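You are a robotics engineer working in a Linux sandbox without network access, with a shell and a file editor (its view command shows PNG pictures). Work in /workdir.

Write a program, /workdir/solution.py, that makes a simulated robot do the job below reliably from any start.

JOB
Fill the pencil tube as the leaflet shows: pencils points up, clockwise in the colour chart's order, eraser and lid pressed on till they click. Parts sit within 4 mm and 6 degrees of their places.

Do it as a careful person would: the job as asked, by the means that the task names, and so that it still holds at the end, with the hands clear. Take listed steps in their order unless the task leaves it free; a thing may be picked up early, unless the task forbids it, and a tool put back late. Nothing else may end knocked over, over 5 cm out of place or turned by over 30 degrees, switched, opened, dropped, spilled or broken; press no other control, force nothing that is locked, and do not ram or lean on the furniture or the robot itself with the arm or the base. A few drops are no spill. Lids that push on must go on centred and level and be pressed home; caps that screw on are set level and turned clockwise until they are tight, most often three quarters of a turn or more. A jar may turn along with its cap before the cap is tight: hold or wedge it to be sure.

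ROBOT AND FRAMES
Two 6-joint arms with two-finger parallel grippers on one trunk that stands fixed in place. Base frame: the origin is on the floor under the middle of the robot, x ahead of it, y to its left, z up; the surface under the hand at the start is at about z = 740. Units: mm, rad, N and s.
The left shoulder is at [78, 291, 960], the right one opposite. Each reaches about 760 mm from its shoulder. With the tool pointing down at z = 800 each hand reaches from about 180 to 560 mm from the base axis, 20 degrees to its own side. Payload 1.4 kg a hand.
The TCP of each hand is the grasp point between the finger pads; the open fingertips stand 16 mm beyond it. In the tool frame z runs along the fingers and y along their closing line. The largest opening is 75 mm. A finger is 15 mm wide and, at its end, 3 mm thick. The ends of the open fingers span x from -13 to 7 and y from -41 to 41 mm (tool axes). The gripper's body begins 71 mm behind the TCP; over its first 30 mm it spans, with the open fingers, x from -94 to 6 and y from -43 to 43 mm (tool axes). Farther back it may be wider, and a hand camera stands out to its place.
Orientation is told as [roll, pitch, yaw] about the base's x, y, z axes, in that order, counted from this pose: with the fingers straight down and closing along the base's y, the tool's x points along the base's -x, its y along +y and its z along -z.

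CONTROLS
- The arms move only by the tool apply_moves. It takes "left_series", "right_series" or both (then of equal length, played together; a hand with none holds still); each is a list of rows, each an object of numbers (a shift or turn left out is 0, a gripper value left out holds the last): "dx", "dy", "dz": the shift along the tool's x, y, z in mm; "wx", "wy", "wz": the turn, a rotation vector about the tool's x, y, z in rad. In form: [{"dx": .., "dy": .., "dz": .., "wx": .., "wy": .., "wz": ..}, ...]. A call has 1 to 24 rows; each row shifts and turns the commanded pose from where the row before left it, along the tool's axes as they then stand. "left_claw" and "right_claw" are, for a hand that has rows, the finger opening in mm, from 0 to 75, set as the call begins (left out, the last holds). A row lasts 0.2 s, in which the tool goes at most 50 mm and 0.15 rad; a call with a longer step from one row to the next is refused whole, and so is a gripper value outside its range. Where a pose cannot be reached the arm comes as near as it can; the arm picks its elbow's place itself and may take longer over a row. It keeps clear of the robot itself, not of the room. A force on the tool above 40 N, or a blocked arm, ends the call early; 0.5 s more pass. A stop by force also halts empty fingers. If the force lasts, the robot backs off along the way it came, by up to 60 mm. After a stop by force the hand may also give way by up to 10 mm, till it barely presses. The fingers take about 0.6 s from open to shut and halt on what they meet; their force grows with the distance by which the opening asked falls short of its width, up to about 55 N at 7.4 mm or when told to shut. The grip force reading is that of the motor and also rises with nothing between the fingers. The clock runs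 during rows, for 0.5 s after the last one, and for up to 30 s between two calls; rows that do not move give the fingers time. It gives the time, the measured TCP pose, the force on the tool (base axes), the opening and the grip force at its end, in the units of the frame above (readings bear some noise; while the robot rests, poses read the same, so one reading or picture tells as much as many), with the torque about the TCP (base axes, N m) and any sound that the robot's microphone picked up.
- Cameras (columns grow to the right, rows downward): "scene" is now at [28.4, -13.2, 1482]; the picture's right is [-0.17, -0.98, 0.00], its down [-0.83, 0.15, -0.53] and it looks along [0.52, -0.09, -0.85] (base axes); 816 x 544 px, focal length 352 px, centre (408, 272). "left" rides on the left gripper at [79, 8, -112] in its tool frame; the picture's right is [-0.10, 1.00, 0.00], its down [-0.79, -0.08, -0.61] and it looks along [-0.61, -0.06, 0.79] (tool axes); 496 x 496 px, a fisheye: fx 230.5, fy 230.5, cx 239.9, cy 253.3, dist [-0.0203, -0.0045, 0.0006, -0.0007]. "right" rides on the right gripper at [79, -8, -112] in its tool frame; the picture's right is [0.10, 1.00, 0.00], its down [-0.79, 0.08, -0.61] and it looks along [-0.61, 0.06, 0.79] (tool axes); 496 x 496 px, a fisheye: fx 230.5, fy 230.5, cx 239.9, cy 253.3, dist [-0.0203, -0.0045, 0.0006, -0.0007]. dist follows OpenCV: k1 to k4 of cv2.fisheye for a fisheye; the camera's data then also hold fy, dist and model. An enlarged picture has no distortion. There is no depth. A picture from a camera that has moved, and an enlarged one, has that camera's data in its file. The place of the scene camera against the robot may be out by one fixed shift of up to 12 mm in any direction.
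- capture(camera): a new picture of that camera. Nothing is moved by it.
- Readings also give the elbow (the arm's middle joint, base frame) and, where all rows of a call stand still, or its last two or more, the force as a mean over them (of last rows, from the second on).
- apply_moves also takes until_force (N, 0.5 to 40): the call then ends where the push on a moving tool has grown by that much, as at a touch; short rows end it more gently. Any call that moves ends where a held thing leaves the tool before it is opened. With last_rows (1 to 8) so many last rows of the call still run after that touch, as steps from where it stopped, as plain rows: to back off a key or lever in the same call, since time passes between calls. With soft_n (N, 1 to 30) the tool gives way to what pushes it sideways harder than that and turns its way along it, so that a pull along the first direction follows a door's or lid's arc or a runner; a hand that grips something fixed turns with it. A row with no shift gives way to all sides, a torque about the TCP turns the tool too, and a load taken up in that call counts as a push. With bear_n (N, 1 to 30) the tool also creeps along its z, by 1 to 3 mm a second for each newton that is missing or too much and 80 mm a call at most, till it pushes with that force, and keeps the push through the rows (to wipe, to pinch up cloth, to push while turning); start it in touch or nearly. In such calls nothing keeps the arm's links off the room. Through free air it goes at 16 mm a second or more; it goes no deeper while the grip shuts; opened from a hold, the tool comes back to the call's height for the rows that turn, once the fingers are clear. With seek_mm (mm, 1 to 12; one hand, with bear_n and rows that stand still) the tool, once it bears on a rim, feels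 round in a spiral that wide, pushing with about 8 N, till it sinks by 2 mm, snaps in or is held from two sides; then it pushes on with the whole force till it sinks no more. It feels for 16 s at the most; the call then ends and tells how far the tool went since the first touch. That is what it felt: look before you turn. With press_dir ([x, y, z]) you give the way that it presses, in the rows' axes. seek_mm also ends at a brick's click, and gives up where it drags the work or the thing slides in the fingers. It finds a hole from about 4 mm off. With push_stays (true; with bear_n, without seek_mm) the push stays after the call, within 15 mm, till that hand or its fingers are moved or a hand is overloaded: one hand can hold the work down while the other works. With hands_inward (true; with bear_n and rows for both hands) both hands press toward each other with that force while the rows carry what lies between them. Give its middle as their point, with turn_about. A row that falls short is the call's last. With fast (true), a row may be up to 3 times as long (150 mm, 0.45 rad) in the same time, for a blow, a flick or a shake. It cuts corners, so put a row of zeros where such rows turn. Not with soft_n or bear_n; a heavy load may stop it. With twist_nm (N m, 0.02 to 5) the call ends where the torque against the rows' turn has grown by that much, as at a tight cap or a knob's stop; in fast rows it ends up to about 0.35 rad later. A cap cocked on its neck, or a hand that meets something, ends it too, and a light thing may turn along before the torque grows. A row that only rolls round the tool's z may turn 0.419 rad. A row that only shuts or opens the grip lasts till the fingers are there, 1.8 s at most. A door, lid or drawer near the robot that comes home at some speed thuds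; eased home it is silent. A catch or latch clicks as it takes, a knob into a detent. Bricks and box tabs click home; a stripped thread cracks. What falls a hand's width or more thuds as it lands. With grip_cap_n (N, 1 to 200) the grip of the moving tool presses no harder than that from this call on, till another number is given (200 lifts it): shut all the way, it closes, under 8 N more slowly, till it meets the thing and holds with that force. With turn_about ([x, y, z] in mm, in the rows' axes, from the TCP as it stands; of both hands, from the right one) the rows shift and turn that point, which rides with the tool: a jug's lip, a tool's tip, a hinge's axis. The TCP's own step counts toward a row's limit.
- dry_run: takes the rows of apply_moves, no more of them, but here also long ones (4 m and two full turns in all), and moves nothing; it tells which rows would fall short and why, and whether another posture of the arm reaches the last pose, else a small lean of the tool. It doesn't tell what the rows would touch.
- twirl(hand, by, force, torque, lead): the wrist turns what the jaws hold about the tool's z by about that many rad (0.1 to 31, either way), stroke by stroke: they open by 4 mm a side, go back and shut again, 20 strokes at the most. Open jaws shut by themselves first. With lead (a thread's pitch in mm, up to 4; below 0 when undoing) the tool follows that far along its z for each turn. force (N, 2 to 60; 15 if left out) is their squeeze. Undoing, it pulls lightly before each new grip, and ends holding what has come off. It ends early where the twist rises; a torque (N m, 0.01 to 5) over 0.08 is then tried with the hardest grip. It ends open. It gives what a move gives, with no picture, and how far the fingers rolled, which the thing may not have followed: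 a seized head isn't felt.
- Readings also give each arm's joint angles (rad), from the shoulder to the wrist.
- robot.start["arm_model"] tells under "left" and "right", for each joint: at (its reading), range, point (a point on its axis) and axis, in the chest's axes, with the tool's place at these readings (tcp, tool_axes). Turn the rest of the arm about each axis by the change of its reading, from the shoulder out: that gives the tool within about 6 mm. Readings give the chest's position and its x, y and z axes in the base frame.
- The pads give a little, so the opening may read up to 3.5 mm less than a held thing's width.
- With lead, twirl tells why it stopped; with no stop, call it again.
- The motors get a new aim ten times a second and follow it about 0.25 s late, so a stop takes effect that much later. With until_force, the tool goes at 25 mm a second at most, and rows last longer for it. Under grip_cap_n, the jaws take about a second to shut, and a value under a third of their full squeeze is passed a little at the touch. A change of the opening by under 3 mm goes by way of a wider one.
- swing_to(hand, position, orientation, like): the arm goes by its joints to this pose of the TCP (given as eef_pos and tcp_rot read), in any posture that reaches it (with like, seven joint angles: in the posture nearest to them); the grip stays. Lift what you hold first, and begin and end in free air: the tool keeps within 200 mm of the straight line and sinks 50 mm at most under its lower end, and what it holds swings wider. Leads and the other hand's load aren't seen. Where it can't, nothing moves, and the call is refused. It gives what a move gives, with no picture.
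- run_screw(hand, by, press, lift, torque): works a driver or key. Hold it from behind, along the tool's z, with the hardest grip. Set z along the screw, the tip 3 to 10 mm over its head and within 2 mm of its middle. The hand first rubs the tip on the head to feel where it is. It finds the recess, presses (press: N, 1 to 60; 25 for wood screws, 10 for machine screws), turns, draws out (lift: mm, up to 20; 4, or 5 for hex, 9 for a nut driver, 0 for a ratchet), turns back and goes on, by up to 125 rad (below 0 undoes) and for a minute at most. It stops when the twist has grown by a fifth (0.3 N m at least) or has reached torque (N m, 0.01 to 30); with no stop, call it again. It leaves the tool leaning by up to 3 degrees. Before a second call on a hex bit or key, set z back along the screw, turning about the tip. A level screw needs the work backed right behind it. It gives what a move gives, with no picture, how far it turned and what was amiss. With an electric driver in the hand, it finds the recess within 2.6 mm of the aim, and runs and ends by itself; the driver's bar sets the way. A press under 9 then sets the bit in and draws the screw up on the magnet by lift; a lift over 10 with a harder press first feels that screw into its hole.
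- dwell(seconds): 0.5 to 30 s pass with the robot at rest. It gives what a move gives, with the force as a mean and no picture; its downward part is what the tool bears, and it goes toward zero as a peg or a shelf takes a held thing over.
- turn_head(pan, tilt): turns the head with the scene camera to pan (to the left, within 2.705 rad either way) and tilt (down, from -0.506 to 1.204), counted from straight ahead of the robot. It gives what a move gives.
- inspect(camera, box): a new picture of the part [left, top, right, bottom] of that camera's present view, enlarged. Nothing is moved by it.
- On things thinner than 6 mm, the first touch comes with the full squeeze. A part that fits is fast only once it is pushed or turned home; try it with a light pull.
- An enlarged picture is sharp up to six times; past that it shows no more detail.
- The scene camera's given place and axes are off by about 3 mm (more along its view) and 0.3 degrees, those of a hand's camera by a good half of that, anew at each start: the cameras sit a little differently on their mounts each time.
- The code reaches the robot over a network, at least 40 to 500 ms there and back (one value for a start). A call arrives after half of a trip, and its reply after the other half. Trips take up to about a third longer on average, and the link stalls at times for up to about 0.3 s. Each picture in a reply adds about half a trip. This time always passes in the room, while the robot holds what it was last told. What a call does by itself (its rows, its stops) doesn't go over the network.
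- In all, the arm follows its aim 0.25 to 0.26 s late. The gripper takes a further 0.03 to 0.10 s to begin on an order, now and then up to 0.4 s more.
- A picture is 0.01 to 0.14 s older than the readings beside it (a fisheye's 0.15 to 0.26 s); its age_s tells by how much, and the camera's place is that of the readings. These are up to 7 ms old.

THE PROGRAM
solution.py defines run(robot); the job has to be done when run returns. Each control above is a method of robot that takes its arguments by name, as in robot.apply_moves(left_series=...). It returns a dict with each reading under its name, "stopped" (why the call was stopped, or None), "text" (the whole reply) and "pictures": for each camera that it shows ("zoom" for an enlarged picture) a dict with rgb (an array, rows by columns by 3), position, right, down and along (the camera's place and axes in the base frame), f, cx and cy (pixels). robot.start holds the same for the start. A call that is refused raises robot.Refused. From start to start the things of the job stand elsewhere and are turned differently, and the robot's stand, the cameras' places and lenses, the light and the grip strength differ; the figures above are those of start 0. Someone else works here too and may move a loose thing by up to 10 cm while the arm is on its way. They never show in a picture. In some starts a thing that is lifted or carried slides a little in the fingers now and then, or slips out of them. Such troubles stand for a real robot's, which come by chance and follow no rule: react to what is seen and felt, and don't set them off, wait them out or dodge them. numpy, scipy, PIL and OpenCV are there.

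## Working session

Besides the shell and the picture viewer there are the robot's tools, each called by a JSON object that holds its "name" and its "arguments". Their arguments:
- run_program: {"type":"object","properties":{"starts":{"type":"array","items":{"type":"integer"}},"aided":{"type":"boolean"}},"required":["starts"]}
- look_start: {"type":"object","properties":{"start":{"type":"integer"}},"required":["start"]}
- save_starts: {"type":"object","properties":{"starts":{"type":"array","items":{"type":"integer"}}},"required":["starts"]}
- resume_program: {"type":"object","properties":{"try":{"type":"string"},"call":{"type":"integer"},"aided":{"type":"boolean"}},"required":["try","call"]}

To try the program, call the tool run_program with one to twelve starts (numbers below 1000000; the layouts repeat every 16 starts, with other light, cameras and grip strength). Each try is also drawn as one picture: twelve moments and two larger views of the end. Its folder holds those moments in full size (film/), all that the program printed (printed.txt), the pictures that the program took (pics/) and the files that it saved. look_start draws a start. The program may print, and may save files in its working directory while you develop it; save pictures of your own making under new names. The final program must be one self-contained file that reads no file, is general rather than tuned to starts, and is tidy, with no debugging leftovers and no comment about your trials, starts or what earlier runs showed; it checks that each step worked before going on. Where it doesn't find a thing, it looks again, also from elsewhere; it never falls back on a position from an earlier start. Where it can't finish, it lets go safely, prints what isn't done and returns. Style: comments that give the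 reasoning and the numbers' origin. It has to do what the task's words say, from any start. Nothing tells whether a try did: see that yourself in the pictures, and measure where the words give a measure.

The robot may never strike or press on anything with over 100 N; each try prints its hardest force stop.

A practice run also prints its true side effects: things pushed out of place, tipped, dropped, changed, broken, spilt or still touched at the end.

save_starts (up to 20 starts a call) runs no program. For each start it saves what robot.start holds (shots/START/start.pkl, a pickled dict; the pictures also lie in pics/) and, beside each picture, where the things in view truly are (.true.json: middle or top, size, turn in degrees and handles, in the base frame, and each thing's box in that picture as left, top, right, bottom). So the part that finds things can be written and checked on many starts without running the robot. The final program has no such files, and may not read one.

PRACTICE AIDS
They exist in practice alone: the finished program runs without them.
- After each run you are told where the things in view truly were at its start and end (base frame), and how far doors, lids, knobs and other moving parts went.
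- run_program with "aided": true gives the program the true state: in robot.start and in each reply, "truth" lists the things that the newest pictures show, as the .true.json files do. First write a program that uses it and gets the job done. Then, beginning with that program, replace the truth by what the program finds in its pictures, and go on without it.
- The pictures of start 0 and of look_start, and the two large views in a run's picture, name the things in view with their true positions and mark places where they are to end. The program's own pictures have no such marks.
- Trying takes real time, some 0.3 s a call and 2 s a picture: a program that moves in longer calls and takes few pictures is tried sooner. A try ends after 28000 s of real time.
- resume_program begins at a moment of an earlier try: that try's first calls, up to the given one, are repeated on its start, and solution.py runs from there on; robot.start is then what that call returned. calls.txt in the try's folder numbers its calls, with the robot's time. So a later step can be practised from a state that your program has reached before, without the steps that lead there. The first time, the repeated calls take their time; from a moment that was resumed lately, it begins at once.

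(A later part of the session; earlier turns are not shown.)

```bash
cd /workdir/dev; cat parts/5_rig.py
```

```text
# ------------------------------------------------------------------ moving and looking

# The share of an outline found on edges: true fits give 0.6 to 0.95, false ones less.
GOOD_FIT, SURE_FIT = 0.5, 0.6
# By how much a joint that is moved misses its goal (rad); the first one has backlash too.
STEER_SCATTER = np.array([0.0030, 0.0012, 0.0016, 0.0012, 0.0012, 0.0012])
JOINT_SETS = np.array(list(itertools.product((0, 1), repeat=6)))


def allowance(within, turn=0.12):
    """The miss that may be left: sideways, in height, in lean and in turn about the upright."""
    lean = min(0.012 * within, turn)
    return np.array([within, within, max(within, 2), lean, lean, turn])


class Rig:
    """The robot's controls, kept in step with the estimate."""

    def __init__(self, robot):
        self.robot = robot
        self.arms = {side: Arm(side, robot.start) for side in ("left", "right")}
        self.views = {name: Picture(name, data) for name, data in robot.start["pictures"].items()}
        self.world = World(self.arms, self.views)
        self.mounts = {side: [] for side in self.arms}  # how cameras' and tools' readings differ
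        self.clicks = 0

    def tool(self, arm):
        return self.world.pose(arm.side + " tool")

    def listen(self, reply):
        heard = str(reply.get("heard"))
        self.clicks += "snap" in heard or "click" in heard
        return reply

    def note(self, reply):
        """Take in the readings of a reply."""
        self.listen(reply)
        for arm in self.arms.values():
            before = arm.q
            arm.read(reply)
            self.world.travelled(arm, arm.q - before)

    def anchor(self, arm, aim):
        """Set the robot's commanded pose outright, as rows can only shift it from where it is."""
        pose = arm.shoulder @ chain(aim)[-1] @ frame(turn=-Y * np.pi)
        arm.aim = aim
        with suppress(self.robot.Refused):
            self.note(self.robot.swing_to(
                hand=arm.side, position=pose[:3, 3].tolist(), like=arm.posture,
                orientation=Rotation.from_matrix(pose[:3, :3]).as_euler("xyz").tolist()))

    def play(self, arm, aims, still=1, **options):
        """Take an arm's aim through joint angles, a row each. Tells why, if it was cut short."""
        rows = arm.rows_through(aims) + [{}] * still
        if len(aims):
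            arm.aim, arm.parked = aims[-1], False
        for first in range(0, len(rows), 24):
            options[arm.side + "_series"] = rows[first:first + 24]
            reply = self.robot.apply_moves(**options)
            self.note(reply)
            why = reply["stopped"] or next((key for key in reply if "out of reach" in key), None)
            if why:  # a stop changes what both arms are commanded to
                for each in self.arms.values():
                    self.anchor(each, each.q)
                return why
        return None

    def drive(self, arm, waypoints, stride, moved=np.ones(6), extra=np.zeros(6), **options):
        """Move the joints through waypoints, each aim leading its joint by friction and lag."""
        path, here = [], arm.q
        for waypoint in waypoints:
            path += between(here, waypoint, stride)
            here = waypoint
        steps = np.diff([arm.q, *path, path[-1]], axis=0)
        way = np.where(abs(steps[-2]) > 1e-6, np.sign(steps[-2]), 0) * moved
        # A joint that is to stay gets its aim eased toward the middle of its friction.
        middle = (arm.slack[1] - arm.slack[-1]) / 2
        rest = middle + 0.6 * np.clip(arm.aim - arm.q - middle - extra, -FRICTION, FRICTION)
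        leads = np.where(way != 0, arm.ahead(steps[:-1]), rest) + extra + WRIST_LEAD * steps[1:]
        aims = []
        for aim in np.clip(path + leads, LOWER + 0.005, UPPER - 0.005):
            aims += between(aims[-1] if aims else arm.aim, aim, 49, 0.149)
        arm.last_way = np.where(way != 0, way, arm.last_way)
        return self.play(arm, aims, **options)

    def travel(self, arm, goal, **options):
        """Go to joint angles through free air, drawing the hand up and back where that is needed."""
        obstacles = self.world.obstacles(arm)
        ends = [self.world.clearance(arm, q, obstacles) for q in (arm.q, goal)]
        best, best_gap = None, -np.inf
        for lifts in sorted(itertools.product((0, 0.15, 0.35, 0.6), repeat=2), key=sum):
            # Leaning the upper arm back lifts the hand; the wrist takes back most of the tilt.
            vias = [np.clip(q + lift * np.array([0, -1, 0, 0.6, 0, 0]), LOWER + 0.05, UPPER - 0.05)
                    for q, lift in zip((arm.q, goal), lifts) if lift]
            route = [arm.q, *vias, goal]
            path = [q for a, b in zip(route, route[1:]) for q in between(a, b, 30)]
            # 35 mm cover the lag and the cut corners; next to the ends their own gap must do.
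            wanted = [min(35, ends[0] + 4 * k, ends[1] + 4 * (len(path) - 1 - k)) for k in range(len(path))]
            gap = min(self.world.clearance(arm, q, obstacles) - want for q, want in zip(path, wanted))
            if gap > best_gap:
                best, best_gap = route[1:], gap
            if gap > -1:
                break
        if best_gap < -25:
            raise Setback(f"the {arm.side} arm found no free way")
        if why := self.drive(arm, best, 42, still=3, **options):
            raise Setback(f"the {arm.side} arm was stopped: {why}")

    def park(self, arm, swing=0.9):
        """Fold an arm away to its own side, where it hides nothing."""
        goal = np.array([swing * arm.outward, -0.35, 1.95, 0.8, 0, 0])
        if abs(goal - arm.q).max() > 0.15:
            self.travel(arm, goal)
            self.anchor(arm, arm.aim)  # hundreds of rows add up to some thousandths of a rad
        arm.parked = True

    def relax(self, arm):
        """Bring the aims back to within the joints' friction, so that the hand pushes no more."""
        self.drive(arm, [arm.q], 10, np.zeros(6))

    def miss(self, arm, goal, point, q=None):
        """What a point of the tool and the tool's turn lack of a goal pose, in the base's axes."""
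        tool = self.world.links(arm, q)[-1]
        return np.concatenate([carry(goal, point) - carry(tool, point), twist_of(goal @ inverse(tool))[3:]])

    def steer(self, arm, goal, point, allowed, stride, push=None):
        """One step toward a goal pose, weighing the miss at a point of the tool by what is allowed.

        Every joint that moves adds its own scatter, so the step uses just the set of joints that
        promises the least miss. In touch with something, push (N) leans the aims downward as well.
        """
        motions = self.world.joint_motions(arm, carry(self.tool(arm), point))
        scaled, miss = motions / allowed[:, None], self.miss(arm, goal, point) / allowed
        solvers = np.linalg.pinv(scaled * JOINT_SETS[:, None, :])
        steps = solvers @ miss
        scatter = STEER_SCATTER * np.where(steps * arm.last_way > 0, 1, 1.5) * JOINT_SETS
        cost = ((miss - steps @ scaled.T) ** 2).sum(1) + (scatter ** 2 * (scaled ** 2).sum(0)).sum(1)
        choice = 1 + np.argmin(cost[1:])
        step = steps[choice]
        step = step + solvers[choice] @ (self.miss(arm, goal, point, arm.q + step) / allowed)
        step = (step - np.clip(0.15 * step, -0.002, 0.002)) * JOINT_SETS[choice]  # short needs no turning back
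        if room_left(arm.q + step) < 0:
            raise Setback(f"the {arm.side} arm is at the end of its reach")
        extra = -(push or 0) * motions[2] / 1000 / STIFFNESS
        still = int(abs(step).max() > 0.004)
        if why := self.drive(arm, [arm.q + step], stride, JOINT_SETS[choice], extra, still=still):
            raise Setback(f"the {arm.side} arm was stopped: {why}")
        if push is None:
            arm.learn(step)

    def glide(self, arm, goal, point, within, turn=0.12, stride=14, leg=45):
        """Steer along a straight line, leg by leg, until the point is within so many mm."""
        allowed, tries = allowance(within, turn), 6
        while tries > 0:
            miss = self.miss(arm, goal, point)
            if max(np.linalg.norm((miss / allowed)[:2]), abs(miss / allowed)[2:].max()) < 1:
                return
            share = 1 / np.ceil(np.linalg.norm(miss[:3]) / leg + 1e-9)
            tries -= 1 if share == 1 else 0.2
            self.steer(arm, shifted(goal, (share - 1) * miss[:3]), point, allowed, stride)
        if np.linalg.norm(self.miss(arm, goal, point)[:3]) > 2 * within + 3:
            raise Setback(f"the {arm.side} hand was held up")

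    def claw(self, arm, opening, squeeze=200):
        """Set the fingers and give them time; told to shut, they hold with squeeze newtons."""
        arm.opening = opening
        self.play(arm, [], still=5 if opening == 0 else 2, grip_cap_n=squeeze, **{arm.side + "_claw": opening})

    def picture(self, camera, points, margin):
        """A new picture, enlarged so that it holds these points even if they are margin mm off."""
        return self.enlarged(camera, self.box(self.views[camera], carry(inverse(self.world.pose(camera)), points), margin))

    def enlarged(self, camera, box):
        """A new picture of a box of the view, or of the whole view if there is no box."""
        if box is None:
            data = self.listen(self.robot.capture(camera=camera))["pictures"][camera]
        else:
            data = self.listen(self.robot.inspect(camera=camera, box=[int(v) for v in box]))["pictures"]["zoom"]
        picture = Picture(camera, data, self.views[camera].wood)
        if camera == "scene":
            self.world.offset[camera] = picture.pose
        else:  # the picture's pose is a newer reading of the arm than the last reply
            arm, mounts = self.arms[camera], self.mounts[camera]
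            seat = inverse(arm.shoulder) @ picture.pose
            mounts.append(twist_of(inverse(chain(arm.q)[-1] @ self.world.offset[camera]) @ seat))
            arm.q = joints_for(seat @ inverse(self.world.offset[camera] @ from_twist(np.median(mounts, axis=0))))
        return picture

    @staticmethod
    def box(view, points, margin):
        """The part of a view to enlarge for points (camera's axes) that may be margin mm off."""
        points = points[view.shows(points)]
        if not len(points):
            return None
        pixels = view.project(points)
        pad = 3 + margin * view.focal / np.linalg.norm(points, axis=1).min()
        low, high = pixels.min(0) - pad, pixels.max(0) + pad
        least = view.size / 6 if view.fisheye is None else 50  # past six times nothing is gained
        half = np.minimum(np.maximum(high - low, least), view.size) / 2
        middle = np.clip((low + high) / 2, half, view.size - half)
        # A fisheye's box is enlarged only if its corners lie within 63 degrees (247 pixels).
        for _ in range(12):
            if view.fisheye is None or np.linalg.norm(abs(middle - view.centre) + half) < 247:
                return [*(middle - half), *(middle + half)]
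            middle, half = middle - unit(middle - view.centre), half - half / half.max()
        return None

    def look(self, camera, names, focus=None):
        """Measure parts in one picture. Per part: True if seen, False if not there, None if hidden."""
        world = self.world
        if focus is None:
            focus = np.vstack([carry(world.pose(name), SHAPES[name].skin) for name in names])
        margin = 2.5 * np.sqrt(np.diag(world.doubt(names[0], camera)[0])[:3].max())
        picture, seen = self.picture(camera, focus, margin), {}
        for name in names:
            world.loosen(name, FIT_FLOOR / 2)  # the same view again is no fresh evidence
            fit = world.fit(picture, name)
            seen[name] = fit and bool(fit.quality > GOOD_FIT)
            if seen[name]:
                world.accept(fit)
        return seen
```

```bash
cd /workdir/dev; cat parts/6_find.py
```

```text
# ------------------------------------------------------------------ finding parts

RACK = 761.4  # height of a pencil's axis in the tray's racks

# A place where a part may be: the poses to try there, how far off they may be (told in the
# axes of place, which is a pose as well), and the camera that saw it.
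Guess = namedtuple("Guess", "score place poses deviations camera")


def lying(middle, axis, length):
    """The pose of a part that lies with its middle at a point; its x is upright."""
    return along(middle - axis * length / 2, axis, np.cross(Z, axis))


def best_shift(world, picture, name, pose, shifts, fresh):
    """The best of some shifts of a part from a pose, as its score and the shifted pose."""
    shape, back = SHAPES[name], inverse(world.pose(picture.camera))
    colour, spots = shape.paints[0]
    spots = carry(pose, spots) + shifts[:, None]
    likely = picture.like(colour, carry(back, spots)).mean(1) > 0.15
    shifts = shifts[likely & (fresh(spots).mean(1) > 0.4) if fresh else likely]
    if not len(shifts):
        return 0, pose
    eye = inverse(back @ pose)[:3, 3]
    outline = shape.outline(eye)
    keep = ~shape.hides(outline.points, eye, -0.5) & ~outline.spins.any(1)
    template = Template(picture, back @ pose, Outline(*(a[keep] for a in outline)), shape.paints)
    scores = template.scores(np.hstack([shifts @ pose[:3, :3], 0 * shifts]), 2 if fresh else 1)
    return scores.max(), shifted(pose, shifts[scores.argmax()])


def round_guesses(world, picture, name, fresh):
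    """The best-scoring place of a round part in each cell of the table that a picture shows."""
    back, hidden = inverse(world.pose(picture.camera)), world.blinds(picture.camera)
    shape, cell = SHAPES[name], 80
    rests, lean = [np.eye(4)], 0.003
    if fresh and name != "holder":
        ways = circle(1, 0, int(shape.height / 3) + 8)  # from one to the next, its ends move 8 mm at most
        rests, lean = rests + [lying(Z * shape.radius, way, shape.height) for way in ways], 0.02
    # The holder stands on the table, which fixes all heights; the rest may be 6 mm up, in a tray.
    lift = 0 if name == "holder" else 3
    deviations = spread((6, 6, max(lift, 0.3)), (lean, lean, 0.1))
    turns = np.radians((0, 12, 24)) if shape.marks else [0]  # the holes repeat every 36 degrees
    for middle in table_grid(cell) + Z * lift:
        if not picture.shows(carry(back, middle), -40):
            continue
        pixel = np.linalg.norm(carry(back, middle)) / picture.focal
        step = max((4 if fresh else 2.5) * pixel, 2.0)
        steps = np.arange(-cell / 2, cell / 2 + step, step)
        shifts = np.array(list(itertools.product(steps, steps, [0])))
        trials = [best_shift(world, picture, name, shifted(rest, middle), shifts, fresh) for rest in rests]
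        scores, poses = zip(*sorted(trials, key=lambda trial: -trial[0])[:5])
        place = carry(poses[0], Z * shape.height / 2)
        if scores[0] and not hidden(place[None], name)[0]:
            poses = [pose @ frame(turn=Z * turn) for pose in poses for turn in turns]
            yield Guess(scores[0], frame(place), poses, deviations, picture.camera)


def pencil_guesses(world, picture, name, fresh):
    """Where a picture shows a bar of a pencil's colour and length, in the racks or anywhere."""
    back = inverse(world.pose(picture.camera))

    def like(points):
        return picture.like(name, carry(back, points))

    def bar(points, way):
        aside = 9 * np.cross(Z, way)
        return like(points) - np.maximum(like(points + aside), like(points - aside))

    spots = table_grid(3) + Z * (10 if fresh else RACK - TABLE)
    spots = spots[picture.shows(carry(back, spots))]
    spots = spots[(like(spots) > 0.15) & (fresh(spots) if fresh else True)]
    # Only thin things count: the colour must fade on two opposite sides.
    thin = np.max([bar(spots, way) for way in circle(1, 0, 8)[:4]], axis=0)
    spots = spots[np.argsort(-thin)[:300]]
    ways = circle(1, 0, 180)[:90]
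    runs = np.linspace(-74, 74, 12)[:, None] * ways[:, None]
    scores = bar(spots[:, None, None] + runs, ways[:, None]).mean(-1)
    paint = np.pad(np.ones(79), 6, constant_values=-1) / 79  # 157 mm of colour and none beyond
    deviations = spread((9, 7, 8), (0.04, 0.08, 0.02)) if fresh else spread((0.5, 4, 5), (0.03, 0.004, 0.02))
    for k in np.argsort(-scores.max(1))[:40]:
        way = ways[scores[k].argmax()]
        line = spots[k] + np.arange(-168, 169, 2)[:, None] * way
        matches = np.convolve(bar(line, way) * picture.shows(carry(back, line)), paint, "same")
        middle = line[matches.argmax()]
        poses = [lying(middle, axis, 157) for axis in (way, -way)]
        yield Guess(matches.max(), lying(middle, way, 0), poses, deviations, picture.camera)


def pointed(picture, pose):
    """How far the stretch where a pencil's cone should be stands out from both its sides.

    That is 1.5 or more at a point, and 0.5 or less beyond a blunt end.
    """
    cone = carry(pose, np.array(on_axis(*range(159, 174))))
    aside = 4.5 * unit(np.cross(pose[:3, 2], cone))
    here, *sides = colour_features(picture.sample(picture.project(np.array([cone, cone + aside, cone - aside])))
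                                   / picture.wood)
    return np.linalg.norm(sides - here, axis=-1).min(0).mean()


def best_apart(guesses, distance, count):
    """The best few guesses, no two of them near each other."""
    chosen = []
    for guess in sorted(guesses, key=lambda guess: -guess.score):
        if all(np.linalg.norm((guess.place - other.place)[:3, 3]) > distance for other in chosen):
            chosen.append(guess)
    return chosen[:count]


class Finder:
    """Searches the whole table for parts whose place is not known."""

    def __init__(self, rig):
        self.rig, self.world = rig, rig.world
        self.first_view = None

    def begin(self):
        """Find all parts as they are laid out, and keep the view for telling changes later."""
        self.first_view = self.rig.enlarged("scene", None)
        self.find(list(SHAPES), self.survey())

    def changes(self):
        """A test for points at which the head sees something else than it did at first."""
        view, back = self.rig.enlarged("scene", None), inverse(self.world.pose("scene"))
        gaps = np.linalg.norm(view.features - self.first_view.features, axis=-1)
        changed = cv2.dilate(cv2.blur(gaps, (2, 2)), np.ones((5, 5))) > 0.6
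        return lambda points: changed.T[tuple(view.cells(carry(back, points)))]

    def survey(self):
        """The reachable table from the scene camera, in overlapping enlarged tiles."""
        view = self.rig.views["scene"]
        spots = np.vstack([table_grid(20) + Z * z for z in (0, 120)])
        spots = carry(inverse(self.world.pose("scene")), spots)
        pixels = view.project(spots[view.shows(spots)])
        tile, low = view.size / 2.5, pixels.min(0)
        high = np.maximum(pixels.max(0) - tile, low)
        counts = np.ceil((high - low) / (tile - 90)).astype(int) + 1  # 90 pixels hold a pencil
        for corner in itertools.product(*map(np.linspace, low, high, counts)):
            yield self.rig.enlarged("scene", [*corner, *(corner + tile)])

    def find(self, names, pictures, fresh=None):
        """Look for parts in pictures, and try the likeliest places until the outline fits at one.

        They are taken to be as laid out, unless fresh tells the points where they may have fallen.
        """
        guesses = {name: [] for name in names}
        for name in names:
            self.world.forget(name)
        for picture in pictures:
            for name in names:
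                guessing = pencil_guesses if name in PENCILS else round_guesses
                guesses[name] += guessing(self.world, picture, name, fresh)
        return all([any(self.confirm(name, guess) for guess in best_apart(guesses[name], 16, 4))
                    for name in names])

    def confirm(self, name, guess):
        """Keep the one of a guess's poses that fits an enlarged picture best, if it fits well."""
        world, options = self.world, []
        skin = np.vstack([carry(pose, SHAPES[name].skin) for pose in guess.poses])
        picture = self.rig.picture(guess.camera, skin, 20)
        for pose in guess.poses:
            world.attach(name, None, pose, guess.deviations, guess.place)
            fit = world.fit(picture, name)
            if fit:
                point = pointed(picture, fit.start @ from_twist(fit.twist)) if name in PENCILS else 0
                options.append((fit.quality + 0.6 * fit.paint + 0.3 * point, pose, fit))
        world.forget(name)
        if options:
            _, pose, fit = max(options, key=lambda option: option[0])
            if fit.quality > SURE_FIT:
                world.attach(name, None, pose, guess.deviations, guess.place)
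                world.accept(fit)
        return world.knows(name)

    def search(self, name):
        """Find a part: from the head, and then with each free hand's camera from three places."""
        rig, tiles = self.rig, list(self.survey())
        if self.find([name], tiles, self.changes()) or self.find([name], tiles):
            return
        for arm in rig.arms.values():
            if arm.holds:
                continue
            for swing in (0.35, -0.15, -0.65):
                # The hand is then 300 mm over the table, and its camera looks ahead and down.
                rig.travel(arm, np.array([swing * arm.outward, 0.25, 1.45, 1.44, 0, 0]))
                if self.find([name], [rig.enlarged(arm.side, None)], lambda points: points[..., 2] > 0):
                    return rig.park(arm)
            rig.park(arm)
        raise Setback(f"the {name} is nowhere to be seen")

    def locate(self, name):
        """Measure a loose part where it was, or else search for it. True if it has moved."""
        if self.world.knows(name):
            self.world.loosen(name, spread((1, 1, 0), 0), frame(self.world.pose(name)[:3, 3]))
            if self.rig.look("scene", [name])[name] is not False:
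                return False
        self.search(name)
        return True
```

```bash
cd /workdir/dev; sed -n 1,300p parts/7_job.py
```

```text
# ------------------------------------------------------------------ the job

# base: what a part goes on; seat: the height of its foot there; mouth: the height at which it
# enters; play: how far it can sit off centre; grip: the height of the pads on it; width: its
# width there; opening: of the fingers around it; squeeze and press: newtons for holding it
# and, at the most, for pressing it home (the eraser clicks at about 6 and the lid at 14).
Part = namedtuple("Part", "base seat mouth play grip width opening squeeze press")
PARTS = {"tube": Part("holder", 9.6, 30, 1.0, 50, 57, 75, 12, 0),
         "insert": Part("tube", 3.6, 88, 0.8, 99, 12, 32, 25, 0),
         "eraser": Part("insert", 104, 112, 0.4, 19, 17, 40, 40, 24),
         **dict.fromkeys(PENCILS, Part("insert", 2.8, 79.8, 0.7, 150, 7, 19, 20, 0)),
         "lid": Part("tube", 68.5, 88, 0.4, 108, 58.6, 75, 25, 24)}  # in the leaflet's order
Plan = namedtuple("Plan", "arm grip tilt taking fitting")
HOPELESS = -0.5  # merits of poses run from 1 (roomy) over 0 (touching) to -1 (out of reach)
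POINTS = 178  # the height of the pencils' points in the insert
# Where a pencil changes hands (given by the left hand): here all joints have 0.8 rad to spare.
HANDOVER = np.array([460.0, -17, 1000]), unit(np.array([0.113, -0.782, 0.614]))
PAD = np.array([-3.0, 0, 5])  # the middle of the pads in the tool's axes
# How far a part may shift and turn between the pads, in the tool's axes, as it is taken or carried.
SETTLING = spread((1.5, 0.4, 1.5), (0.012, 0.03, 0.012))
SLIP = spread((1.5, 0.1, 1.5), (0.004, 0.03, 0.004))
# How far the tube and the insert can be nudged within their play.
NUDGE = spread((0.4, 0.4, 0.2), (0.005, 0.005, 0.03))


def gripping(point, heading, tilt):
    """The tool's pose with the middle of its pads at a point."""
    return hand_pose(point, heading, tilt) @ frame(-PAD)


def above_table(grip, gap):
    """A grip, raised if need be so that the fingertips keep a gap from the table."""
    return shifted(grip, Z * max(TABLE + gap - carry(grip, FINGERS[1].skin)[:, 2].min(), 0))


def stands(pose):
    return pose[2, 2] > 0.7


def grip_at(name, pose, tilt, way):
    """The grip on a part at a pose. way is the heading if it stands; if it lies, +1 leans the
    fingers toward its top and -1 toward its foot. 50 mm up, a pencil is between the racks."""
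    point = carry(pose, Z * (50 if name in PENCILS and not stands(pose) else PARTS[name].grip))
    return above_table(gripping(point, way if stands(pose) else bearing(way * pose[:3, 2]), tilt), -2)


def backed(pose, distance):
    """A tool pose drawn back between the planes of its pads, a little steeper than the fingers."""
    return pose @ frame(-distance * (Z + 0.25 * X))


class Job:
    """The leaflet's steps, each with its checks."""

    def __init__(self, robot):
        self.rig = Rig(robot)
        self.world, self.arms = self.rig.world, list(self.rig.arms.values())
        self.finder = Finder(self.rig)
        self.first_hole, self.pressed = 0, set()
        self.veer = 0  # turns the liked headings, so that a step that keeps failing goes another way

    def other(self, arm):
        return self.arms[arm is self.arms[0]]

    # -- where things go

    def mouth(self, name):
        """Where a part's foot enters its base, in the base's axes."""
        if name in PENCILS:
            return HOLES[(self.first_hole - PENCILS.index(name)) % 10]
        return Z * PARTS[name].mouth

    def seat(self, name):
        return self.mouth(name) + Z * (PARTS[name].seat - PARTS[name].mouth)

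    def foot(self, name):
        """A part's foot as seen from its mouth."""
        return self.world.relative(name, PARTS[name].base)[:3, 3] - self.mouth(name)

    def entered(self, name):
        foot = self.foot(name)
        return foot[2] < 1 and np.hypot(*foot[:2]) < 3.5

    def is_home(self, name):
        """Within 3 mm and 4 degrees of its seat, which leaves the task's bounds a margin.

        A pencil's height is seen to about 3 mm only; one that sticks does so far higher up.
        """
        pose = self.world.relative(name, PARTS[name].base)
        x, y, z = pose[:3, 3] - self.seat(name)
        return (np.hypot(x, y) < 3 and z < (7 if name in PENCILS else 3) and pose[2, 2] > np.cos(np.radians(4))
                and (name in self.pressed or not PARTS[name].press))

    def clear_height(self, name):
        """How far above its mouth a part's foot clears all that stands in the tube."""
        return 25 + (POINTS + 4 - PARTS[name].mouth if name in (*PENCILS, "lid") else 0)

    def over(self, arm, height, heading):
        """The tool's pose that holds its part upright, with the foot at a height above its mouth."""
        name = arm.holds
        foot = self.world.pose(PARTS[name].base) @ frame(self.mouth(name) + Z * height)
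        tool = self.world.relative(arm.side + " tool", name)
        return foot @ frame(turn=Z * (heading + np.pi / 2 - bearing((foot @ tool)[:3, 1]))) @ tool

    def on_load(self, arm, height=0):
        """The point of the held part's axis at a height above its foot, in the tool's axes."""
        return carry(self.world.relative(arm.holds, arm.side + " tool"), Z * height)

    def hold(self, arm):
        """Height of the pads on the held part, and the tool's tilt when that stands upright."""
        tool = self.world.relative(arm.side + " tool", arm.holds)
        return carry(tool, PAD)[2], np.arctan2(-tool[2, 0], -tool[2, 2])

    # -- planning

    def reach(self, arm, pose):
        q = self.world.joints(arm, pose)
        if room_left(q) < 0.02:
            raise Setback(f"the {arm.side} arm cannot reach that far")
        return q

    def ease(self, arm, poses, opening, ignore):
        """Up to 1: how much room an arm has at these poses, in its joints and among the parts."""
        joints = [self.world.joints(arm, pose) for pose in poses]
        if any(q is None for q in joints):
            return -1
        # An elbow at 0.55 rad is only 6 mm from full stretch, which the arm's error may use up.
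        room = min(min(room_left(q), q[2] - 0.55) for q in joints)
        if room < 0.08:
            return -1
        obstacles = self.world.obstacles(arm, ignore)
        gap = min(self.world.clearance(arm, q, obstacles, opening, coarse=False) for q in joints)
        return min(room / 0.35, gap / 20, 1)

    def best_heading(self, arm, point, tilt, rise, opening, ignore, liked):
        """The roomiest heading for a grip at a point, the nearer to the liked one the better."""
        def merit(heading):
            grip = gripping(point, heading, tilt)
            poses = [grip, backed(grip, 60), shifted(grip, Z * rise)]
            return self.ease(arm, poses, opening, ignore) - 0.25 * abs(wrap(heading - liked - self.veer))
        headings = bearing(point - arm.shoulder[:3, 3]) + np.linspace(-0.9, 0.9, 13)
        return max((merit(heading), heading) for heading in headings)

    def fitting_heading(self, arm, name, tilt):
        """From which side to fit a part: best across the scene camera's view, for two views."""
        part = PARTS[name]
        base = carry(self.world.pose(part.base), self.mouth(name) * [1, 1, 0])
        liked = bearing(base - self.world.pose("scene")[:3, 3]) - arm.outward * 1.1
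        low = POINTS + 18 if name in PENCILS else part.seat + part.grip
        high = part.mouth + part.grip + self.clear_height(name)
        return self.best_heading(arm, base + Z * low, tilt, high - low, part.opening,
                                 [name, part.base, *PENCILS], liked)

    def picking_heading(self, arm, name, tilt):
        point = carry(self.world.pose(name), Z * PARTS[name].grip)
        return self.best_heading(arm, point, tilt, 40, PARTS[name].opening, [name, PARTS[name].base],
                                 bearing(point - arm.shoulder[:3, 3]))

    def fitting_tilt(self, arm, name):
        """The merit and the tilt of the grip that suits the fitting best."""
        return max((self.fitting_heading(arm, name, tilt)[0] - 0.5 * abs(tilt - 0.8), tilt)
                   for tilt in (0.8, 0.95, 1.1, 1.25))

    def suits(self, arm):
        """Whether the job can go on from the hold that an arm has on its part."""
        name, (height, tilt) = arm.holds, self.hold(arm)
        if name in PENCILS and height < 100:
            return tilt > 0 and self.fitting_tilt(self.other(arm), name)[0] > HOPELESS
        return self.entered(name) or self.fitting_heading(arm, name, tilt)[0] > HOPELESS

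    def grip_on(self, name, tilt, way):
        """The grip on a part where it is now."""
        return grip_at(name, self.world.pose(name), tilt, way)

    def ease_at(self, arm, name, grip):
        ignore = PENCILS if name in PENCILS else [name]
        return self.ease(arm, [grip, backed(grip, 65)], PARTS[name].opening, ignore)

    def plans(self, name):
        """The ways to take a loose part: arm, grip, and the merits of taking and of fitting it."""
        for arm in self.arms:
            if stands(self.world.pose(name)):
                for tilt in (0.45, 0.6, 0.75, 0.9, 1.05, 1.2):
                    merit, heading = self.picking_heading(arm, name, tilt)
                    yield Plan(arm, partial(self.grip_on, name, tilt, heading), tilt,
                               merit, self.fitting_heading(arm, name, tilt)[0])
                continue
            # A pencil has to change hands, as no wrist can both take it and stand it up. A round
            # part that has fallen over is taken with the fingers leaning back, to be stood up.
            handed = name in PENCILS and self.fitting_tilt(self.other(arm), name)[0]
            # In other grips than these the fingers' backs would meet the insert's wide body.
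            for tilt, way in (itertools.product((0, 0.2, 0.45, 0.6, 0.75), (1, -1)) if name in PENCILS
                              else ((-0.5, 1), (-0.35, 1), (0, 1), (0.2, 1), (0.8, -1), (0.95, -1))):
                grip, fitting = partial(self.grip_on, name, tilt, way), -1
                if way > 0 and name in PENCILS:
                    fitting = handed
                elif way > 0 > tilt:
                    tilt += np.pi / 2
                    fitting = self.fitting_heading(arm, name, tilt)[0]
                yield Plan(arm, grip, tilt, self.ease_at(arm, name, grip()), fitting)

    def bare_places(self, arm, taker, tilt, picture):
        """Tool poses at a tilt that put the load on bare wood, with how well taker can take it there."""
        name, world = arm.holds, self.world
        held, back = world.relative(name, arm.side + " tool"), inverse(world.pose("scene"))
        for spot, heading in itertools.product(table_grid(40), np.linspace(-2, 2, 11)):
            grip = gripping(spot, heading, tilt)
            skin = carry(grip @ held, SHAPES[name].skin)
            grip = above_table(shifted(grip, Z * (TABLE - skin[:, 2].min())), 0)
            around = (skin[::3, None] * [1, 1, 0] + circle(35, TABLE, 6)).reshape(-1, 3)
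            if np.percentile(picture.like("wood", carry(back, around)), 2) < 0.25:
                continue
            placing = self.ease_at(arm, name, grip)
            if placing > 0:
                again = ((0.6, bearing(spot - taker.shoulder[:3, 3])) if stands(grip @ held)
                         else (0.6 if name in PENCILS else -0.5, 1))
                taking = self.ease_at(taker, name, grip_at(name, grip @ held, *again))
                yield min(placing, taking) - abs(spot[1]) / 2000 - abs(heading) / 20, grip

    def bare_place(self, arm, taker):
        """The tool's pose for putting its load down: standing if it can be, and else lying."""
        picture, tilt = self.rig.enlarged("scene", None), self.hold(arm)[1]
        for lean in (tilt, tilt - np.sign(tilt) * np.pi / 2)[arm.holds in PENCILS:]:
            if options := list(self.bare_places(arm, taker, lean, picture)):
                return max(options, key=lambda option: option[0])[1]
        raise Setback(f"there is no room to put the {arm.holds} down")

    # -- measuring

    def see(self, camera, name):
        if not self.rig.look(camera, [name])[name]:
            raise Setback(f"the {camera} camera does not show the {name} where it was")

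    def see_load(self, arm, cameras):
        """Measure how the held part sits in the fingers now; it may have slid on the way."""
        for widening in (2, 6):
            self.world.loosen(arm.holds, widening * SLIP, self.rig.tool(arm))
            if any(self.rig.look(camera, [arm.holds])[arm.holds] for camera in cameras):
                return
        raise Setback(f"the {arm.holds} is not seen in the hand")

    def gauge(self, arm, cameras, slip):
        """Measure the held part together with its base; gives the foot's place from the mouth."""
        name, world = arm.holds, self.world
        base = PARTS[name].base
        world.loosen(name, slip * SLIP, self.rig.tool(arm))
        others = [base] if base == "holder" else [base, world.parent[base]]
        skin, sunk = SHAPES[name].skin, max(-self.foot(name)[2], 0)
        rim = circle(40, 30, 12) if base == "holder" else circle(29, 76, 12)
        focus = np.vstack([carry(world.pose(name), skin[(skin[:, 2] > sunk - 10) & (skin[:, 2] < sunk + 45)]),
                           carry(world.pose(base), rim)])
        based = loaded = missed = False
        for camera in dict.fromkeys([*cameras, arm.side, "scene"]):
            if camera in cameras or not based or (missed and not loaded):
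                seen = self.rig.look(camera, [name, *others], focus)
                based, loaded = based or any(seen[other] for other in others), loaded or seen[name]
                # A part that is merely hidden keeps its estimate: its flanks alone would mislead.
                missed = missed or (camera == arm.side and seen[name] is False)
        if not based:
            raise Setback(f"the {base} is not where it was")
        if missed and not (loaded or self.entered(name)):
            raise Setback(f"the {name} has slid in the fingers")
        return self.foot(name)

    # -- single actions

    def take(self, arm, name, grip, opening):
        """Close in on a part and grip it. grip() gives the tool's pose from the newest estimate."""
        rig, world, part = self.rig, self.world, PARTS[name]
        turn = 0.025 if name in PENCILS else 0.12  # the pads must lie along a pencil
        unsure = np.sqrt(np.trace(world.doubt(name, arm.side)[0][:3, :3])) > 8
        arm.opening = opening
        rig.travel(arm, self.reach(arm, backed(grip(), 110 if unsure else 65)), **{arm.side + "_claw": opening})
        for distance, within in ((60, 6), (24, 2.5), (0, 1.8))[0 if unsure else 1:]:
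            self.see(arm.side, name)
            rig.glide(arm, above_table(backed(grip(), distance), 5), PAD, within, turn)
        rig.look(arm.side, [name])  # the fingers may hide it by now
        rig.glide(arm, above_table(grip(), 5), PAD, 2.2, turn)
        if above_table(grip(), 3)[2, 3] > grip()[2, 3]:
            self.lower(arm, grip())
        rig.claw(arm, 0, part.squeeze)
        if not -5 < arm.width - part.width < 2.5:
            raise Setback(f"the fingers shut to {arm.width:.0f} mm on the {name}")
        arm.holds = name
        pose, tool = world.pose(name), rig.tool(arm)
        at_pads = carry(pose, Z * carry(inverse(pose), carry(tool, PAD))[2])
        centred = shifted(pose, -tool[:3, 1] * carry(inverse(tool), at_pads)[1])
        world.attach(name, arm.side + " tool", centred, SETTLING, tool)

    def lift(self, arm, height):
        self.rig.glide(arm, shifted(self.rig.tool(arm), Z * height), PAD, 8)

    def lower(self, arm, pose):
        """Go down to a pose in short steps, or until the table bears the fingers or their load."""
        rig = self.rig
        for _ in range(5):
            height = rig.tool(arm)[2, 3] - pose[2, 3]
            rig.steer(arm, shifted(pose, Z * max(height - 4, 0)), PAD, allowance(1.5, 0.03), 4, 0.5)
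            if not 1 < rig.tool(arm)[2, 3] - pose[2, 3] < height - 1.2:
```

```bash
cd /workdir/dev; sed -n 300,560p parts/7_job.py; cat h.py pl.py wrapper.py
```

```text
            if not 1 < rig.tool(arm)[2, 3] - pose[2, 3] < height - 1.2:
                break
        rig.relax(arm)

    def back_off(self, arm, opening):
        """Open the fingers and draw them off what is between them."""
        arm.holds = None
        self.rig.claw(arm, opening)
        self.rig.glide(arm, backed(self.rig.tool(arm), 48), PAD, 8, stride=20, leg=25)

    def set_down(self, arm, taker):
        """Put the held part on the table, lowering it until the table bears it, and let go."""
        rig, name = self.rig, arm.holds
        rig.park(arm)
        with suppress(Setback):  # even unseen it has to be put down
            self.see_load(arm, [arm.side])
        grip = self.bare_place(arm, taker)
        rig.travel(arm, self.reach(arm, shifted(grip, 45 * Z)))
        rig.glide(arm, shifted(grip, 8 * Z), PAD, 2, 0.03, leg=20)
        self.lower(arm, shifted(grip, -12 * Z))
        pose = self.world.pose(name)
        gap = carry(pose, SHAPES[name].skin)[:, 2].min() - TABLE
        self.world.attach(name, None, shifted(pose, -Z * gap), spread(4, 0.03))
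        self.back_off(arm, PARTS[name].opening)
        rig.park(arm)

    def pick(self, name):
        """Take a loose part, if possible with a hold from which the job can go on."""
        plans = list(self.plans(name))
        direct = [plan for plan in plans if min(plan.taking, plan.fitting) > HOPELESS]
        # A tilt of 0.6 rad keeps both the hand's camera off the table and the wrist low.
        plan = max(direct or plans, key=lambda plan: (min(plan.taking, plan.fitting) if direct else plan.taking)
                   - 0.5 * abs(plan.tilt - 0.6))
        if plan.taking <= HOPELESS:
            raise Setback(f"no hand reaches the {name}")
        self.take(plan.arm, name, plan.grip, PARTS[name].opening)
        if not self.entered(name):
            self.lift(plan.arm, 35)
        return plan.arm

    def hand_over(self, giver):
        """Pass a pencil to the other hand, which takes it from above, next to its point."""
        rig, world, name = self.rig, self.world, giver.holds
        taker = self.other(giver)
        tilt = self.fitting_tilt(taker, name)[1]
        origin, axis = (v * [1, giver.outward, 1] for v in HANDOVER)
        held, options = world.relative(giver.side + " tool", name), []
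        on_flats = bearing(held[:, 1]) - np.pi / 2  # the giver's pads have settled on two flats
        for spin in np.radians(np.arange(0, 360, 20)):
            pose = along(origin, axis) @ frame(turn=Z * spin)
            for flat in on_flats + np.radians(np.arange(0, 360, 60)):
                grip = frame(turn=Z * flat) @ gripping(Z * PARTS[name].grip, 0, tilt)
                room = min(room_left(world.joints(arm, backed(pose @ tool, distance)))
                           for arm, tool in ((giver, held), (taker, grip)) for distance in (0, 65))
                options.append((room, pose @ held, grip))
        _, offer, grip = max(options, key=lambda option: option[0])
        rig.travel(giver, self.reach(giver, offer))
        self.see_load(giver, ["scene", giver.side])  # the giver's own camera sees it end on
        self.take(taker, name, lambda: world.pose(name) @ grip, 30)
        self.back_off(giver, 30)
        rig.park(giver)
        return taker

    def approach(self, arm, heading):
        """Carry the held part over its mouth and bring it down to just above that."""
        rig, top = self.rig, self.clear_height(arm.holds)
        rig.travel(arm, self.reach(arm, self.over(arm, top, heading)))
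        self.see_load(arm, [arm.side, "scene"])
        self.gauge(arm, ["scene"] if top > 30 else [arm.side], 0)
        if top > 30:  # down between the pencils, in short legs that stay within their gaps
            rig.glide(arm, self.over(arm, top - 15, heading), self.on_load(arm), 1.5)
            if arm.holds == "lid":
                self.gauge(arm, [arm.side], 0.1)
            rig.glide(arm, self.over(arm, 14, heading), self.on_load(arm), 2.5, leg=24)
            self.gauge(arm, [arm.side], 0.1)
        rig.glide(arm, self.over(arm, 7, heading), self.on_load(arm), 1.5, leg=20)

    def sink(self, arm, heading):
        """Lower the held part into its mouth. False if it lands on the rim instead.

        A step that makes no way is followed by a shorter one with more push: aiming far below
        what bears the part would only drive the hand sideways.
        """
        rig, world, name = self.rig, self.world, arm.holds
        part = PARTS[name]
        # A pencil slides the rest of its way, as the fingers must stay above the others' points.
        end = (POINTS + 18 - self.hold(arm)[0] if name in PENCILS else part.seat) - part.mouth
        clicks, leg, push, unseen = rig.clicks, 4.0, 0, 0
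        height = self.foot(name)[2]
        for _ in range(40):
            leg = min(leg, max((height - end) / 2, 3))
            goal = self.over(arm, max(height - leg, end - 1), heading)
            rig.steer(arm, goal, self.on_load(arm, max(-height, 0)), allowance(0.6), 4, push)
            gone = height - self.foot(name)[2]
            height, unseen = height - gone, unseen + gone
            if rig.clicks > clicks if part.press else height < end + 1.5:
                return True
            # Under a hard push the arm gives, which its readings show as way made.
            stalled = gone < min(0.3 * leg, 1) or push > 8 and part.press
            leg, push = (2, push + 2 + push / 3) if stalled else (np.clip(1.6 * gone, 2, 9), push * (gone < leg))
            if (stalled and push > 3) or unseen > 20:
                world.loosen(part.base, NUDGE)
                foot, unseen = self.gauge(arm, [arm.side], 0.5), 0
                height = foot[2]
                if rig.clicks > clicks:
                    return True
                if push > max(part.press, 9) or (height > -2 and np.hypot(*foot[:2]) > 1.5):
                    break
        if part.press:  # a click between two calls goes unheard; then the full push vouches for it
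            return push > part.press and height < end + 2
        return height < max(end + 3, -15)

    def insert(self, arm, heading):
        """Line the held part up just above its mouth and sink it, afresh if it does not go in."""
        rig, name = self.rig, arm.holds
        for _ in range(4):
            if self.gauge(arm, [arm.side, "scene"], 0.3)[2] > 0:
                rig.glide(arm, self.over(arm, 2.5, heading), self.on_load(arm), 0.6, stride=4)
            if self.sink(arm, heading):
                return self.pressed.add(name)
            rig.relax(arm)
            rig.glide(arm, self.over(arm, 5, heading), self.on_load(arm), 2, stride=5, leg=12)
        raise Setback(f"the {name} does not go home on the {PARTS[name].base}")

    def release(self, arm):
        """Let go of the held part and measure, from the hand and from the head, that it is home."""
        rig, world, name = self.rig, self.world, arm.holds
        base, play = PARTS[name].base, PARTS[name].play
        rig.relax(arm)
        held = world.relative(name, base)
        seat, drop = frame(self.seat(name), Z * bearing(held[:, 0])), max(held[2, 3] - PARTS[name].seat, 0)
        leeway = spread((play, play, 2 + min(drop, 4)), (play / 70, play / 70, 0.1))
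        world.attach(name, base, world.pose(base) @ seat, leeway)
        self.back_off(arm, PARTS[name].opening)
        for other in {base, world.parent[base]} - {None, "holder"}:
            world.loosen(other, NUDGE)
        seen = rig.look(arm.side, [name, base])[name]
        rig.park(arm)
        seen = rig.look("scene", [name, base])[name] or seen
        if not seen:  # it may have stuck where it was let go
            world.attach(name, base, world.pose(base) @ held, spread((1, 1, 3 + drop / 2), (0.03, 0.03, 0.1)))
        if not (seen and self.is_home(name)):
            raise Setback(f"the {name} does not sit home")
        if name in PENCILS:  # its hole tells its place better than the pictures do
            world.attach(name, base, world.pose(base) @ seat, leeway)

    # -- the steps

    def fit(self, name):
        """Bring a part home from whatever state it is in, if need be by way of the table."""
        arm = next((arm for arm in self.arms if arm.holds == name), None)
        for _ in range(4):
            if arm is None:
                self.finder.locate(name)
                if self.is_home(name):
                    return
                arm = self.pick(name)
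            if self.suits(arm):
                break
            fitter = max(self.arms, key=lambda arm: self.fitting_tilt(arm, name)[0])
            self.set_down(arm, self.other(fitter) if name in PENCILS else fitter)
            arm = None
        else:
            raise Setback(f"no hand reaches both the {name} and the {PARTS[name].base}")
        if name in PENCILS and self.hold(arm)[0] < 100:
            arm = self.hand_over(arm)
        if self.entered(name):
            heading = bearing(self.rig.tool(arm)[:, 1]) - np.pi / 2
        else:
            heading = self.fitting_heading(arm, name, self.hold(arm)[1])[1]
            if name == PENCILS[0]:
                self.choose_first_hole(heading)
            self.approach(arm, heading)
        self.insert(arm, heading)
        self.release(arm)

    def choose_first_hole(self, heading):
        """The last holes, which are the hardest to see, are to face the head and the hand."""
        insert = self.world.pose("insert")
        to_head = unit(self.world.pose("scene")[:2, 3] - insert[:2, 3])
        open_side = bearing(to_head - [np.cos(heading), np.sin(heading)])
        self.first_hole = round((open_side - bearing(insert[:, 0])) / (2 * np.pi / 10) - 0.5)

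    def lose(self, arm):
        """The load has slipped out. Over its mouth it may have fallen in, so it is sought there first."""
        name, arm.holds = arm.holds, None
        base = PARTS[name].base
        if self.world.knows(base) and np.hypot(*self.foot(name)[:2]) < 6:
            self.world.attach(name, None, self.world.pose(base) @ frame(self.seat(name)), spread((1, 1, 3), 0.02))
        else:
            self.world.forget(name)

    def recover(self):
        """After a setback: feel what is still held, draw both hands away and find the holder."""
        for arm in sorted(self.arms, key=lambda arm: bool(arm.holds)):
            name = arm.holds
            if name:
                self.rig.claw(arm, 0, PARTS[name].squeeze)
                if arm.width < 0.4 * PARTS[name].width:
                    self.lose(arm)
            if arm.parked:
                continue
            self.rig.relax(arm)
            if not arm.holds:
                self.back_off(arm, max(arm.opening, min(arm.width + 12, 75)))
            elif self.world.knows(PARTS[name].base) and np.hypot(*self.foot(name)[:2]) < 60:
                self.lift(arm, max(self.clear_height(name) - self.foot(name)[2], 1))
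            self.rig.park(arm)
        if self.finder.locate("holder") and self.world.parent.get("insert") == "tube":
            self.world.loosen("insert", spread(0, (0, 0, 0.15)))  # it may have been turned as well

    def persist(self, name):
        """Try a step several times; True once it has worked."""
        for attempt, self.veer in enumerate((0, 0, 0.6, -0.6, 0, 1.2, -1.2, 0)):
            try:
                if attempt or not self.world.knows("holder"):
                    self.recover()
                self.fit(name)
                return True
            except Setback as setback:
                print(f"{name}: {setback}")
        return False

    def work(self):
        """Do all steps in their order; gives the parts that are not fitted."""
        for arm in self.arms:
            self.rig.park(arm)
        self.finder.begin()
        left = list(itertools.dropwhile(self.persist, PARTS))
        if left:
            self.leave()
        return left

    def leave(self):
        """Give up safely: put down what is held and get the hands out of the way."""
        for _ in range(3):
            with suppress(Setback):
                self.recover()
            with suppress(Setback):
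                for arm in self.arms:
                    if arm.holds:
                        self.set_down(arm, arm)
                return


def run(robot):
    left = Job(robot).work()
    print("Not fitted: " + ", ".join(left) if left else "The pencil tube is filled and closed.")
"""dev harness"""
import sys,os,time,pickle,json,traceback,zlib
sys.path.insert(0,'/workdir/dev')
import sol
from sol import *
from t1 import draw
NAMES={'round stone holder':'holder','short card tube':'tube','ten-hole insert':'insert','round cap eraser':'eraser','tall clear lid':'lid',**{c+' drawing pencil':c for c in PENCILS}}
np.set_printoptions(precision=1,suppress=True,linewidth=220)
LIGHT=False
class Spy:
    def __init__(s,robot,n=0): s.r=robot;s.n=n;s.start=robot.start;s.Refused=robot.Refused;s.truth={};s.wall={}
    def __getattr__(s,k):
        if k.startswith('__'): raise AttributeError(k)
        def call(**a):
            t=time.time();r=getattr(s.r,k)(**a);s.wall[k]=s.wall.get(k,0)+np.array([time.time()-t,1]);s.n+=1;s.last=r
            for p in r.get('pictures',{}).values(): s.data=p
            if r.get('heard'): log(f'{s.n} HEARD',r['heard'],k)
            if r.get('stopped'): log(f'{s.n} STOPPED',r['stopped'])
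            for t in r.get('truth') or []: s.truth[NAMES.get(t['name'],t['name'])]={**t,'n':s.n}
            return r
        return call
def log(*a): print(*a,file=LOG)
def install(robot,n=0):
    global LOG,SPY
    LOG=open('log.txt','w',buffering=1);os.makedirs('L',exist_ok=True);SPY=spy=Spy(robot,n)
    def wrap_(cls,name,f):
        o=getattr(cls,name);setattr(cls,name,lambda s,*a,**k:f(o,s,*a,**k))
    Q={}
    def fit(o,s,pic,name):
        f=o(s,pic,name);Q[name]=f;Q['pic']=pic;return f
    wrap_(World,'fit',fit)
    def enl(o,s,cam,box):
        p=o(s,cam,box);Q['w']=LIGHT or pickle.dumps(s.world);return p
    wrap_(Rig,'enlarged',enl)
    def save(s,cam,names):
        if LIGHT: return
        d=dict(spy.data);d['rgb']=cv2.imencode('.jpg',d['rgb'][:,:,::-1],[1,97])[1]
        open(f'L/{spy.n:04d}.pkl','wb').write(zlib.compress(pickle.dumps((cam,names,d,s.views[cam].wood,Q['w'],pickle.dumps(s.world))),1))
    def look(o,s,cam,names,*a,**k):
        t=time.process_time();r=o(s,cam,names,*a,**k);save(s,cam,names);w=s.world
        x=' '.join(f"{n}:"+(f"q{Q[n].quality:.2f}/{Q[n].count} d{np.linalg.norm(Q[n].twist[:3]):.1f}" if Q.get(n) else 'hid') for n in names[:4])
        n=names[0];b=PARTS[n].base if n!='holder' else None;e=''
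        if w.knows(n) and w.parent[n] is not None and w.knows(b):
            T=w.relative(n,b);e=f'| {T[:3,3]} lean {(T[:2,2]*1e3).astype(int)} sd {np.sqrt(np.diag(w.doubt(n,b)[0])[:3])}'
        t=spy.truth.get(n)
        if t and w.knows(n) and t.get('n')==spy.n: e+=f' T{(np.array(t["centre"])-carry(w.pose(n),Z*SHAPES[n].height/2)).round().astype(int)}'
        log(f'{spy.n} LOOK {cam} f{spy.data["f"]:.0f} {x} {e}');return r
    wrap_(Rig,'look',look)
    def conf(o,s,name,g):
        r=o(s,name,g);cam=g.camera;poses=g.poses;save(s.rig,cam,[name]);log(f'{spy.n} CONFIRM {name} {r} g{g.score:.2f}',s.world.pose(name)[:3,3] if r else poses[0][:3,3]);return r
    wrap_(Finder,'confirm',conf)
    def extra():
        r=spy.last;return (f" STOP {r['stopped']}" if r.get('stopped') else '')+''.join(f' [{k}: {v}]' for k,v in r.items() if not k.startswith(('left_','right_','chest','head','left joints','right joints')) and k not in('heard','stopped','text','time','pictures','truth'))
    def steer(o,s,arm,goal,point,allowed,stride,push=None):
        m=s.miss(arm,goal,point);f=lambda v,d=1:' '.join(f'{x:.{d}f}' for x in v)
        Q['push']=push
        try: o(s,arm,goal,point,allowed,stride,push)
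        finally:
            Q['push']=None
            m2=s.miss(arm,goal,point)
            log(f'{spy.n}  s{arm.side[0]} {allowed[0]} {f(m[:3])} > {f(m2[:3])} r {f(m2[3:]*1e3,0)}',*([f"F {f(arm.force,0)} push {push:.0f} z {(s.world.relative(arm.holds,PARTS[arm.holds].base) if arm.holds else s.tool(arm))[2,3]:.1f}"] if push is not None else []),extra())
    wrap_(Rig,'steer',steer)
    def travel(o,s,arm,goal,**k):
        try: return o(s,arm,goal,**k)
        finally: log(f'{spy.n} TRAVEL {arm.side} t={spy.last.get("time")} to {s.tool(arm)[:3,3]} room {room_left(goal):.2f} w{arm.width:.1f}',extra())
    wrap_(Rig,'travel',travel)
    def claw(o,s,arm,*a,**k):
        o(s,arm,*a,**k);log(f'{spy.n} CLAW {arm.side} {a} w{arm.width} grip {spy.last[arm.side+"_gripper_force"]} F{arm.force}',extra())
    wrap_(Rig,'claw',claw)
    for nm in('fit','take','approach','insert','sink','release','hand_over','recover','set_down'):
        def f(o,s,*a,nm=nm,**k):
            ck(s);log(f'{spy.n} == {nm}',*[x for x in a if isinstance(x,(str,float,int))]);return o(s,*a,**k)
        if hasattr(Job,nm): wrap_(Job,nm,f)
    JL=open('joints.jsonl','w',buffering=1)
    def play(o,s,arm,aims,*a,**k):
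        q0,a0,n0=arm.q.copy(),arm.aim.copy(),spy.n;r=o(s,arm,aims,*a,**k);f=sys._getframe(3).f_code.co_name
        print(json.dumps(dict(n=spy.n,side=arm.side,by=f,holds=arm.holds,ok=r,rows=len(aims),push=None if Q.get('push') is None else float(Q['push']),**{k:np.round(v,5).tolist() for k,v in dict(q0=q0,a0=a0,q1=arm.q,a1=arm.aim,F=arm.force,up=arm.slack[1],dn=arm.slack[-1]).items()})),file=JL);return r
    wrap_(Rig,'play',play)
    sol.print=lambda *a:(log(spy.n,'PRINT',*a),print(spy.n,*a))
    return spy
def ck(job):
    if LIGHT: return
    r=job.rig.robot;job.rig.robot=None
    V={k:(v.rgb,dict(v.__dict__)) for k,v in job.rig.views.items()}
    for v in job.rig.views.values(): v.rgb=None
    open(f'L/ck{SPY.n:04d}.pkl','wb').write(zlib.compress(pickle.dumps(job),1));job.rig.robot=r
    for k,v in job.rig.views.items(): v.rgb=V[k][0]
def restore(robot,run,n):
    spy=install(robot,n);job=pickle.loads(zlib.decompress(open(f'/workdir/runs/{run}/L/ck{n:04d}.pkl','rb').read()));job.rig.robot=spy;return job
"""index of the pencil looks of run 023 with the truth of the middle"""
from show import *
import re
def index(runs):
    out=[]
    for run in runs:
        H=np.zeros(3);ph=''
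        for l in open(f'/workdir/runs/{run}/log.txt'):
            m=re.search(r'T\[(.*)\]',l);w=l.split()
            if len(w)>2 and w[1]=='==':
                ph=w[2]
                if ph=='fit': k=int(w[0])
            if len(w)>4 and w[1]=='LOOK':
                T=np.array(m[1].split(),float) if m else None;n=w[4].split(':')[0]
                if n in('tube','insert') and ph=='release' and m: H=T
                if n in PENCILS and m: out.append(dict(run=run,n=int(w[0]),cam=w[2],f=float(w[3][1:]),name=n,ph=ph,E=T-H,k=k,hid='hid' in w[4],q=0 if 'hid' in w[4] else float(w[4].split('q')[-1].split('/')[0])))
    return out
RUNS=[f'023_start{s}' for s in(35,37,38,39,41,42,44,46,47,48,49,52)]
if __name__=='__main__':
    I=index(RUNS);bad={(i['run'],i['k']) for i in I if i['ph'] in('approach','insert','sink','release') and np.hypot(*i['E'][:2])>4.5};R={}
    for i in I:
        if (i['run'],i['k']) in bad or i['hid'] or i['ph'] not in('approach','insert','release'): continue
        cam,names,pic,w0,w=get(i['run'],i['n']);T=w.relative(i['name'],cam);hid=w.blinds(cam);C=w.pose(i['name'])
        def lk(zs):
            p=np.array(on_axis(*zs),float);ok=pic.shows(carry(T,p))&~hid(carry(C,p),i['name'])
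            return pic.like(i['name'],carry(T,p[ok])).mean() if ok.any() else np.nan
        R.setdefault((i['name'],i['ph']=='release',cam=='scene'),[]).append((lk(range(4,150,6)),lk(range(-14,-6,2))))
    for k in PENCILS:
        s=''
        for key in((k,False,False),(k,False,True),(k,True,False),(k,True,True)):
            a=np.array(R.get(key,[[np.nan]*2]));s+=f' | in {np.nanpercentile(a[:,0],[5,50]).round(2)}'+(f' out {np.nanpercentile(a[:,1],[50,95]).round(2)}' if not key[1] else '')
        print(k.ljust(7),s)
import sys
sys.path.insert(0,'/workdir/dev')
import h
from h import *
def run(robot):
    t0=time.time()
    try: sol.run(install(robot))
    except Exception: log(traceback.format_exc(limit=-3));print('CRASH')
    log('wall',time.time()-t0,h.SPY.wall,'cpu',time.process_time())
```

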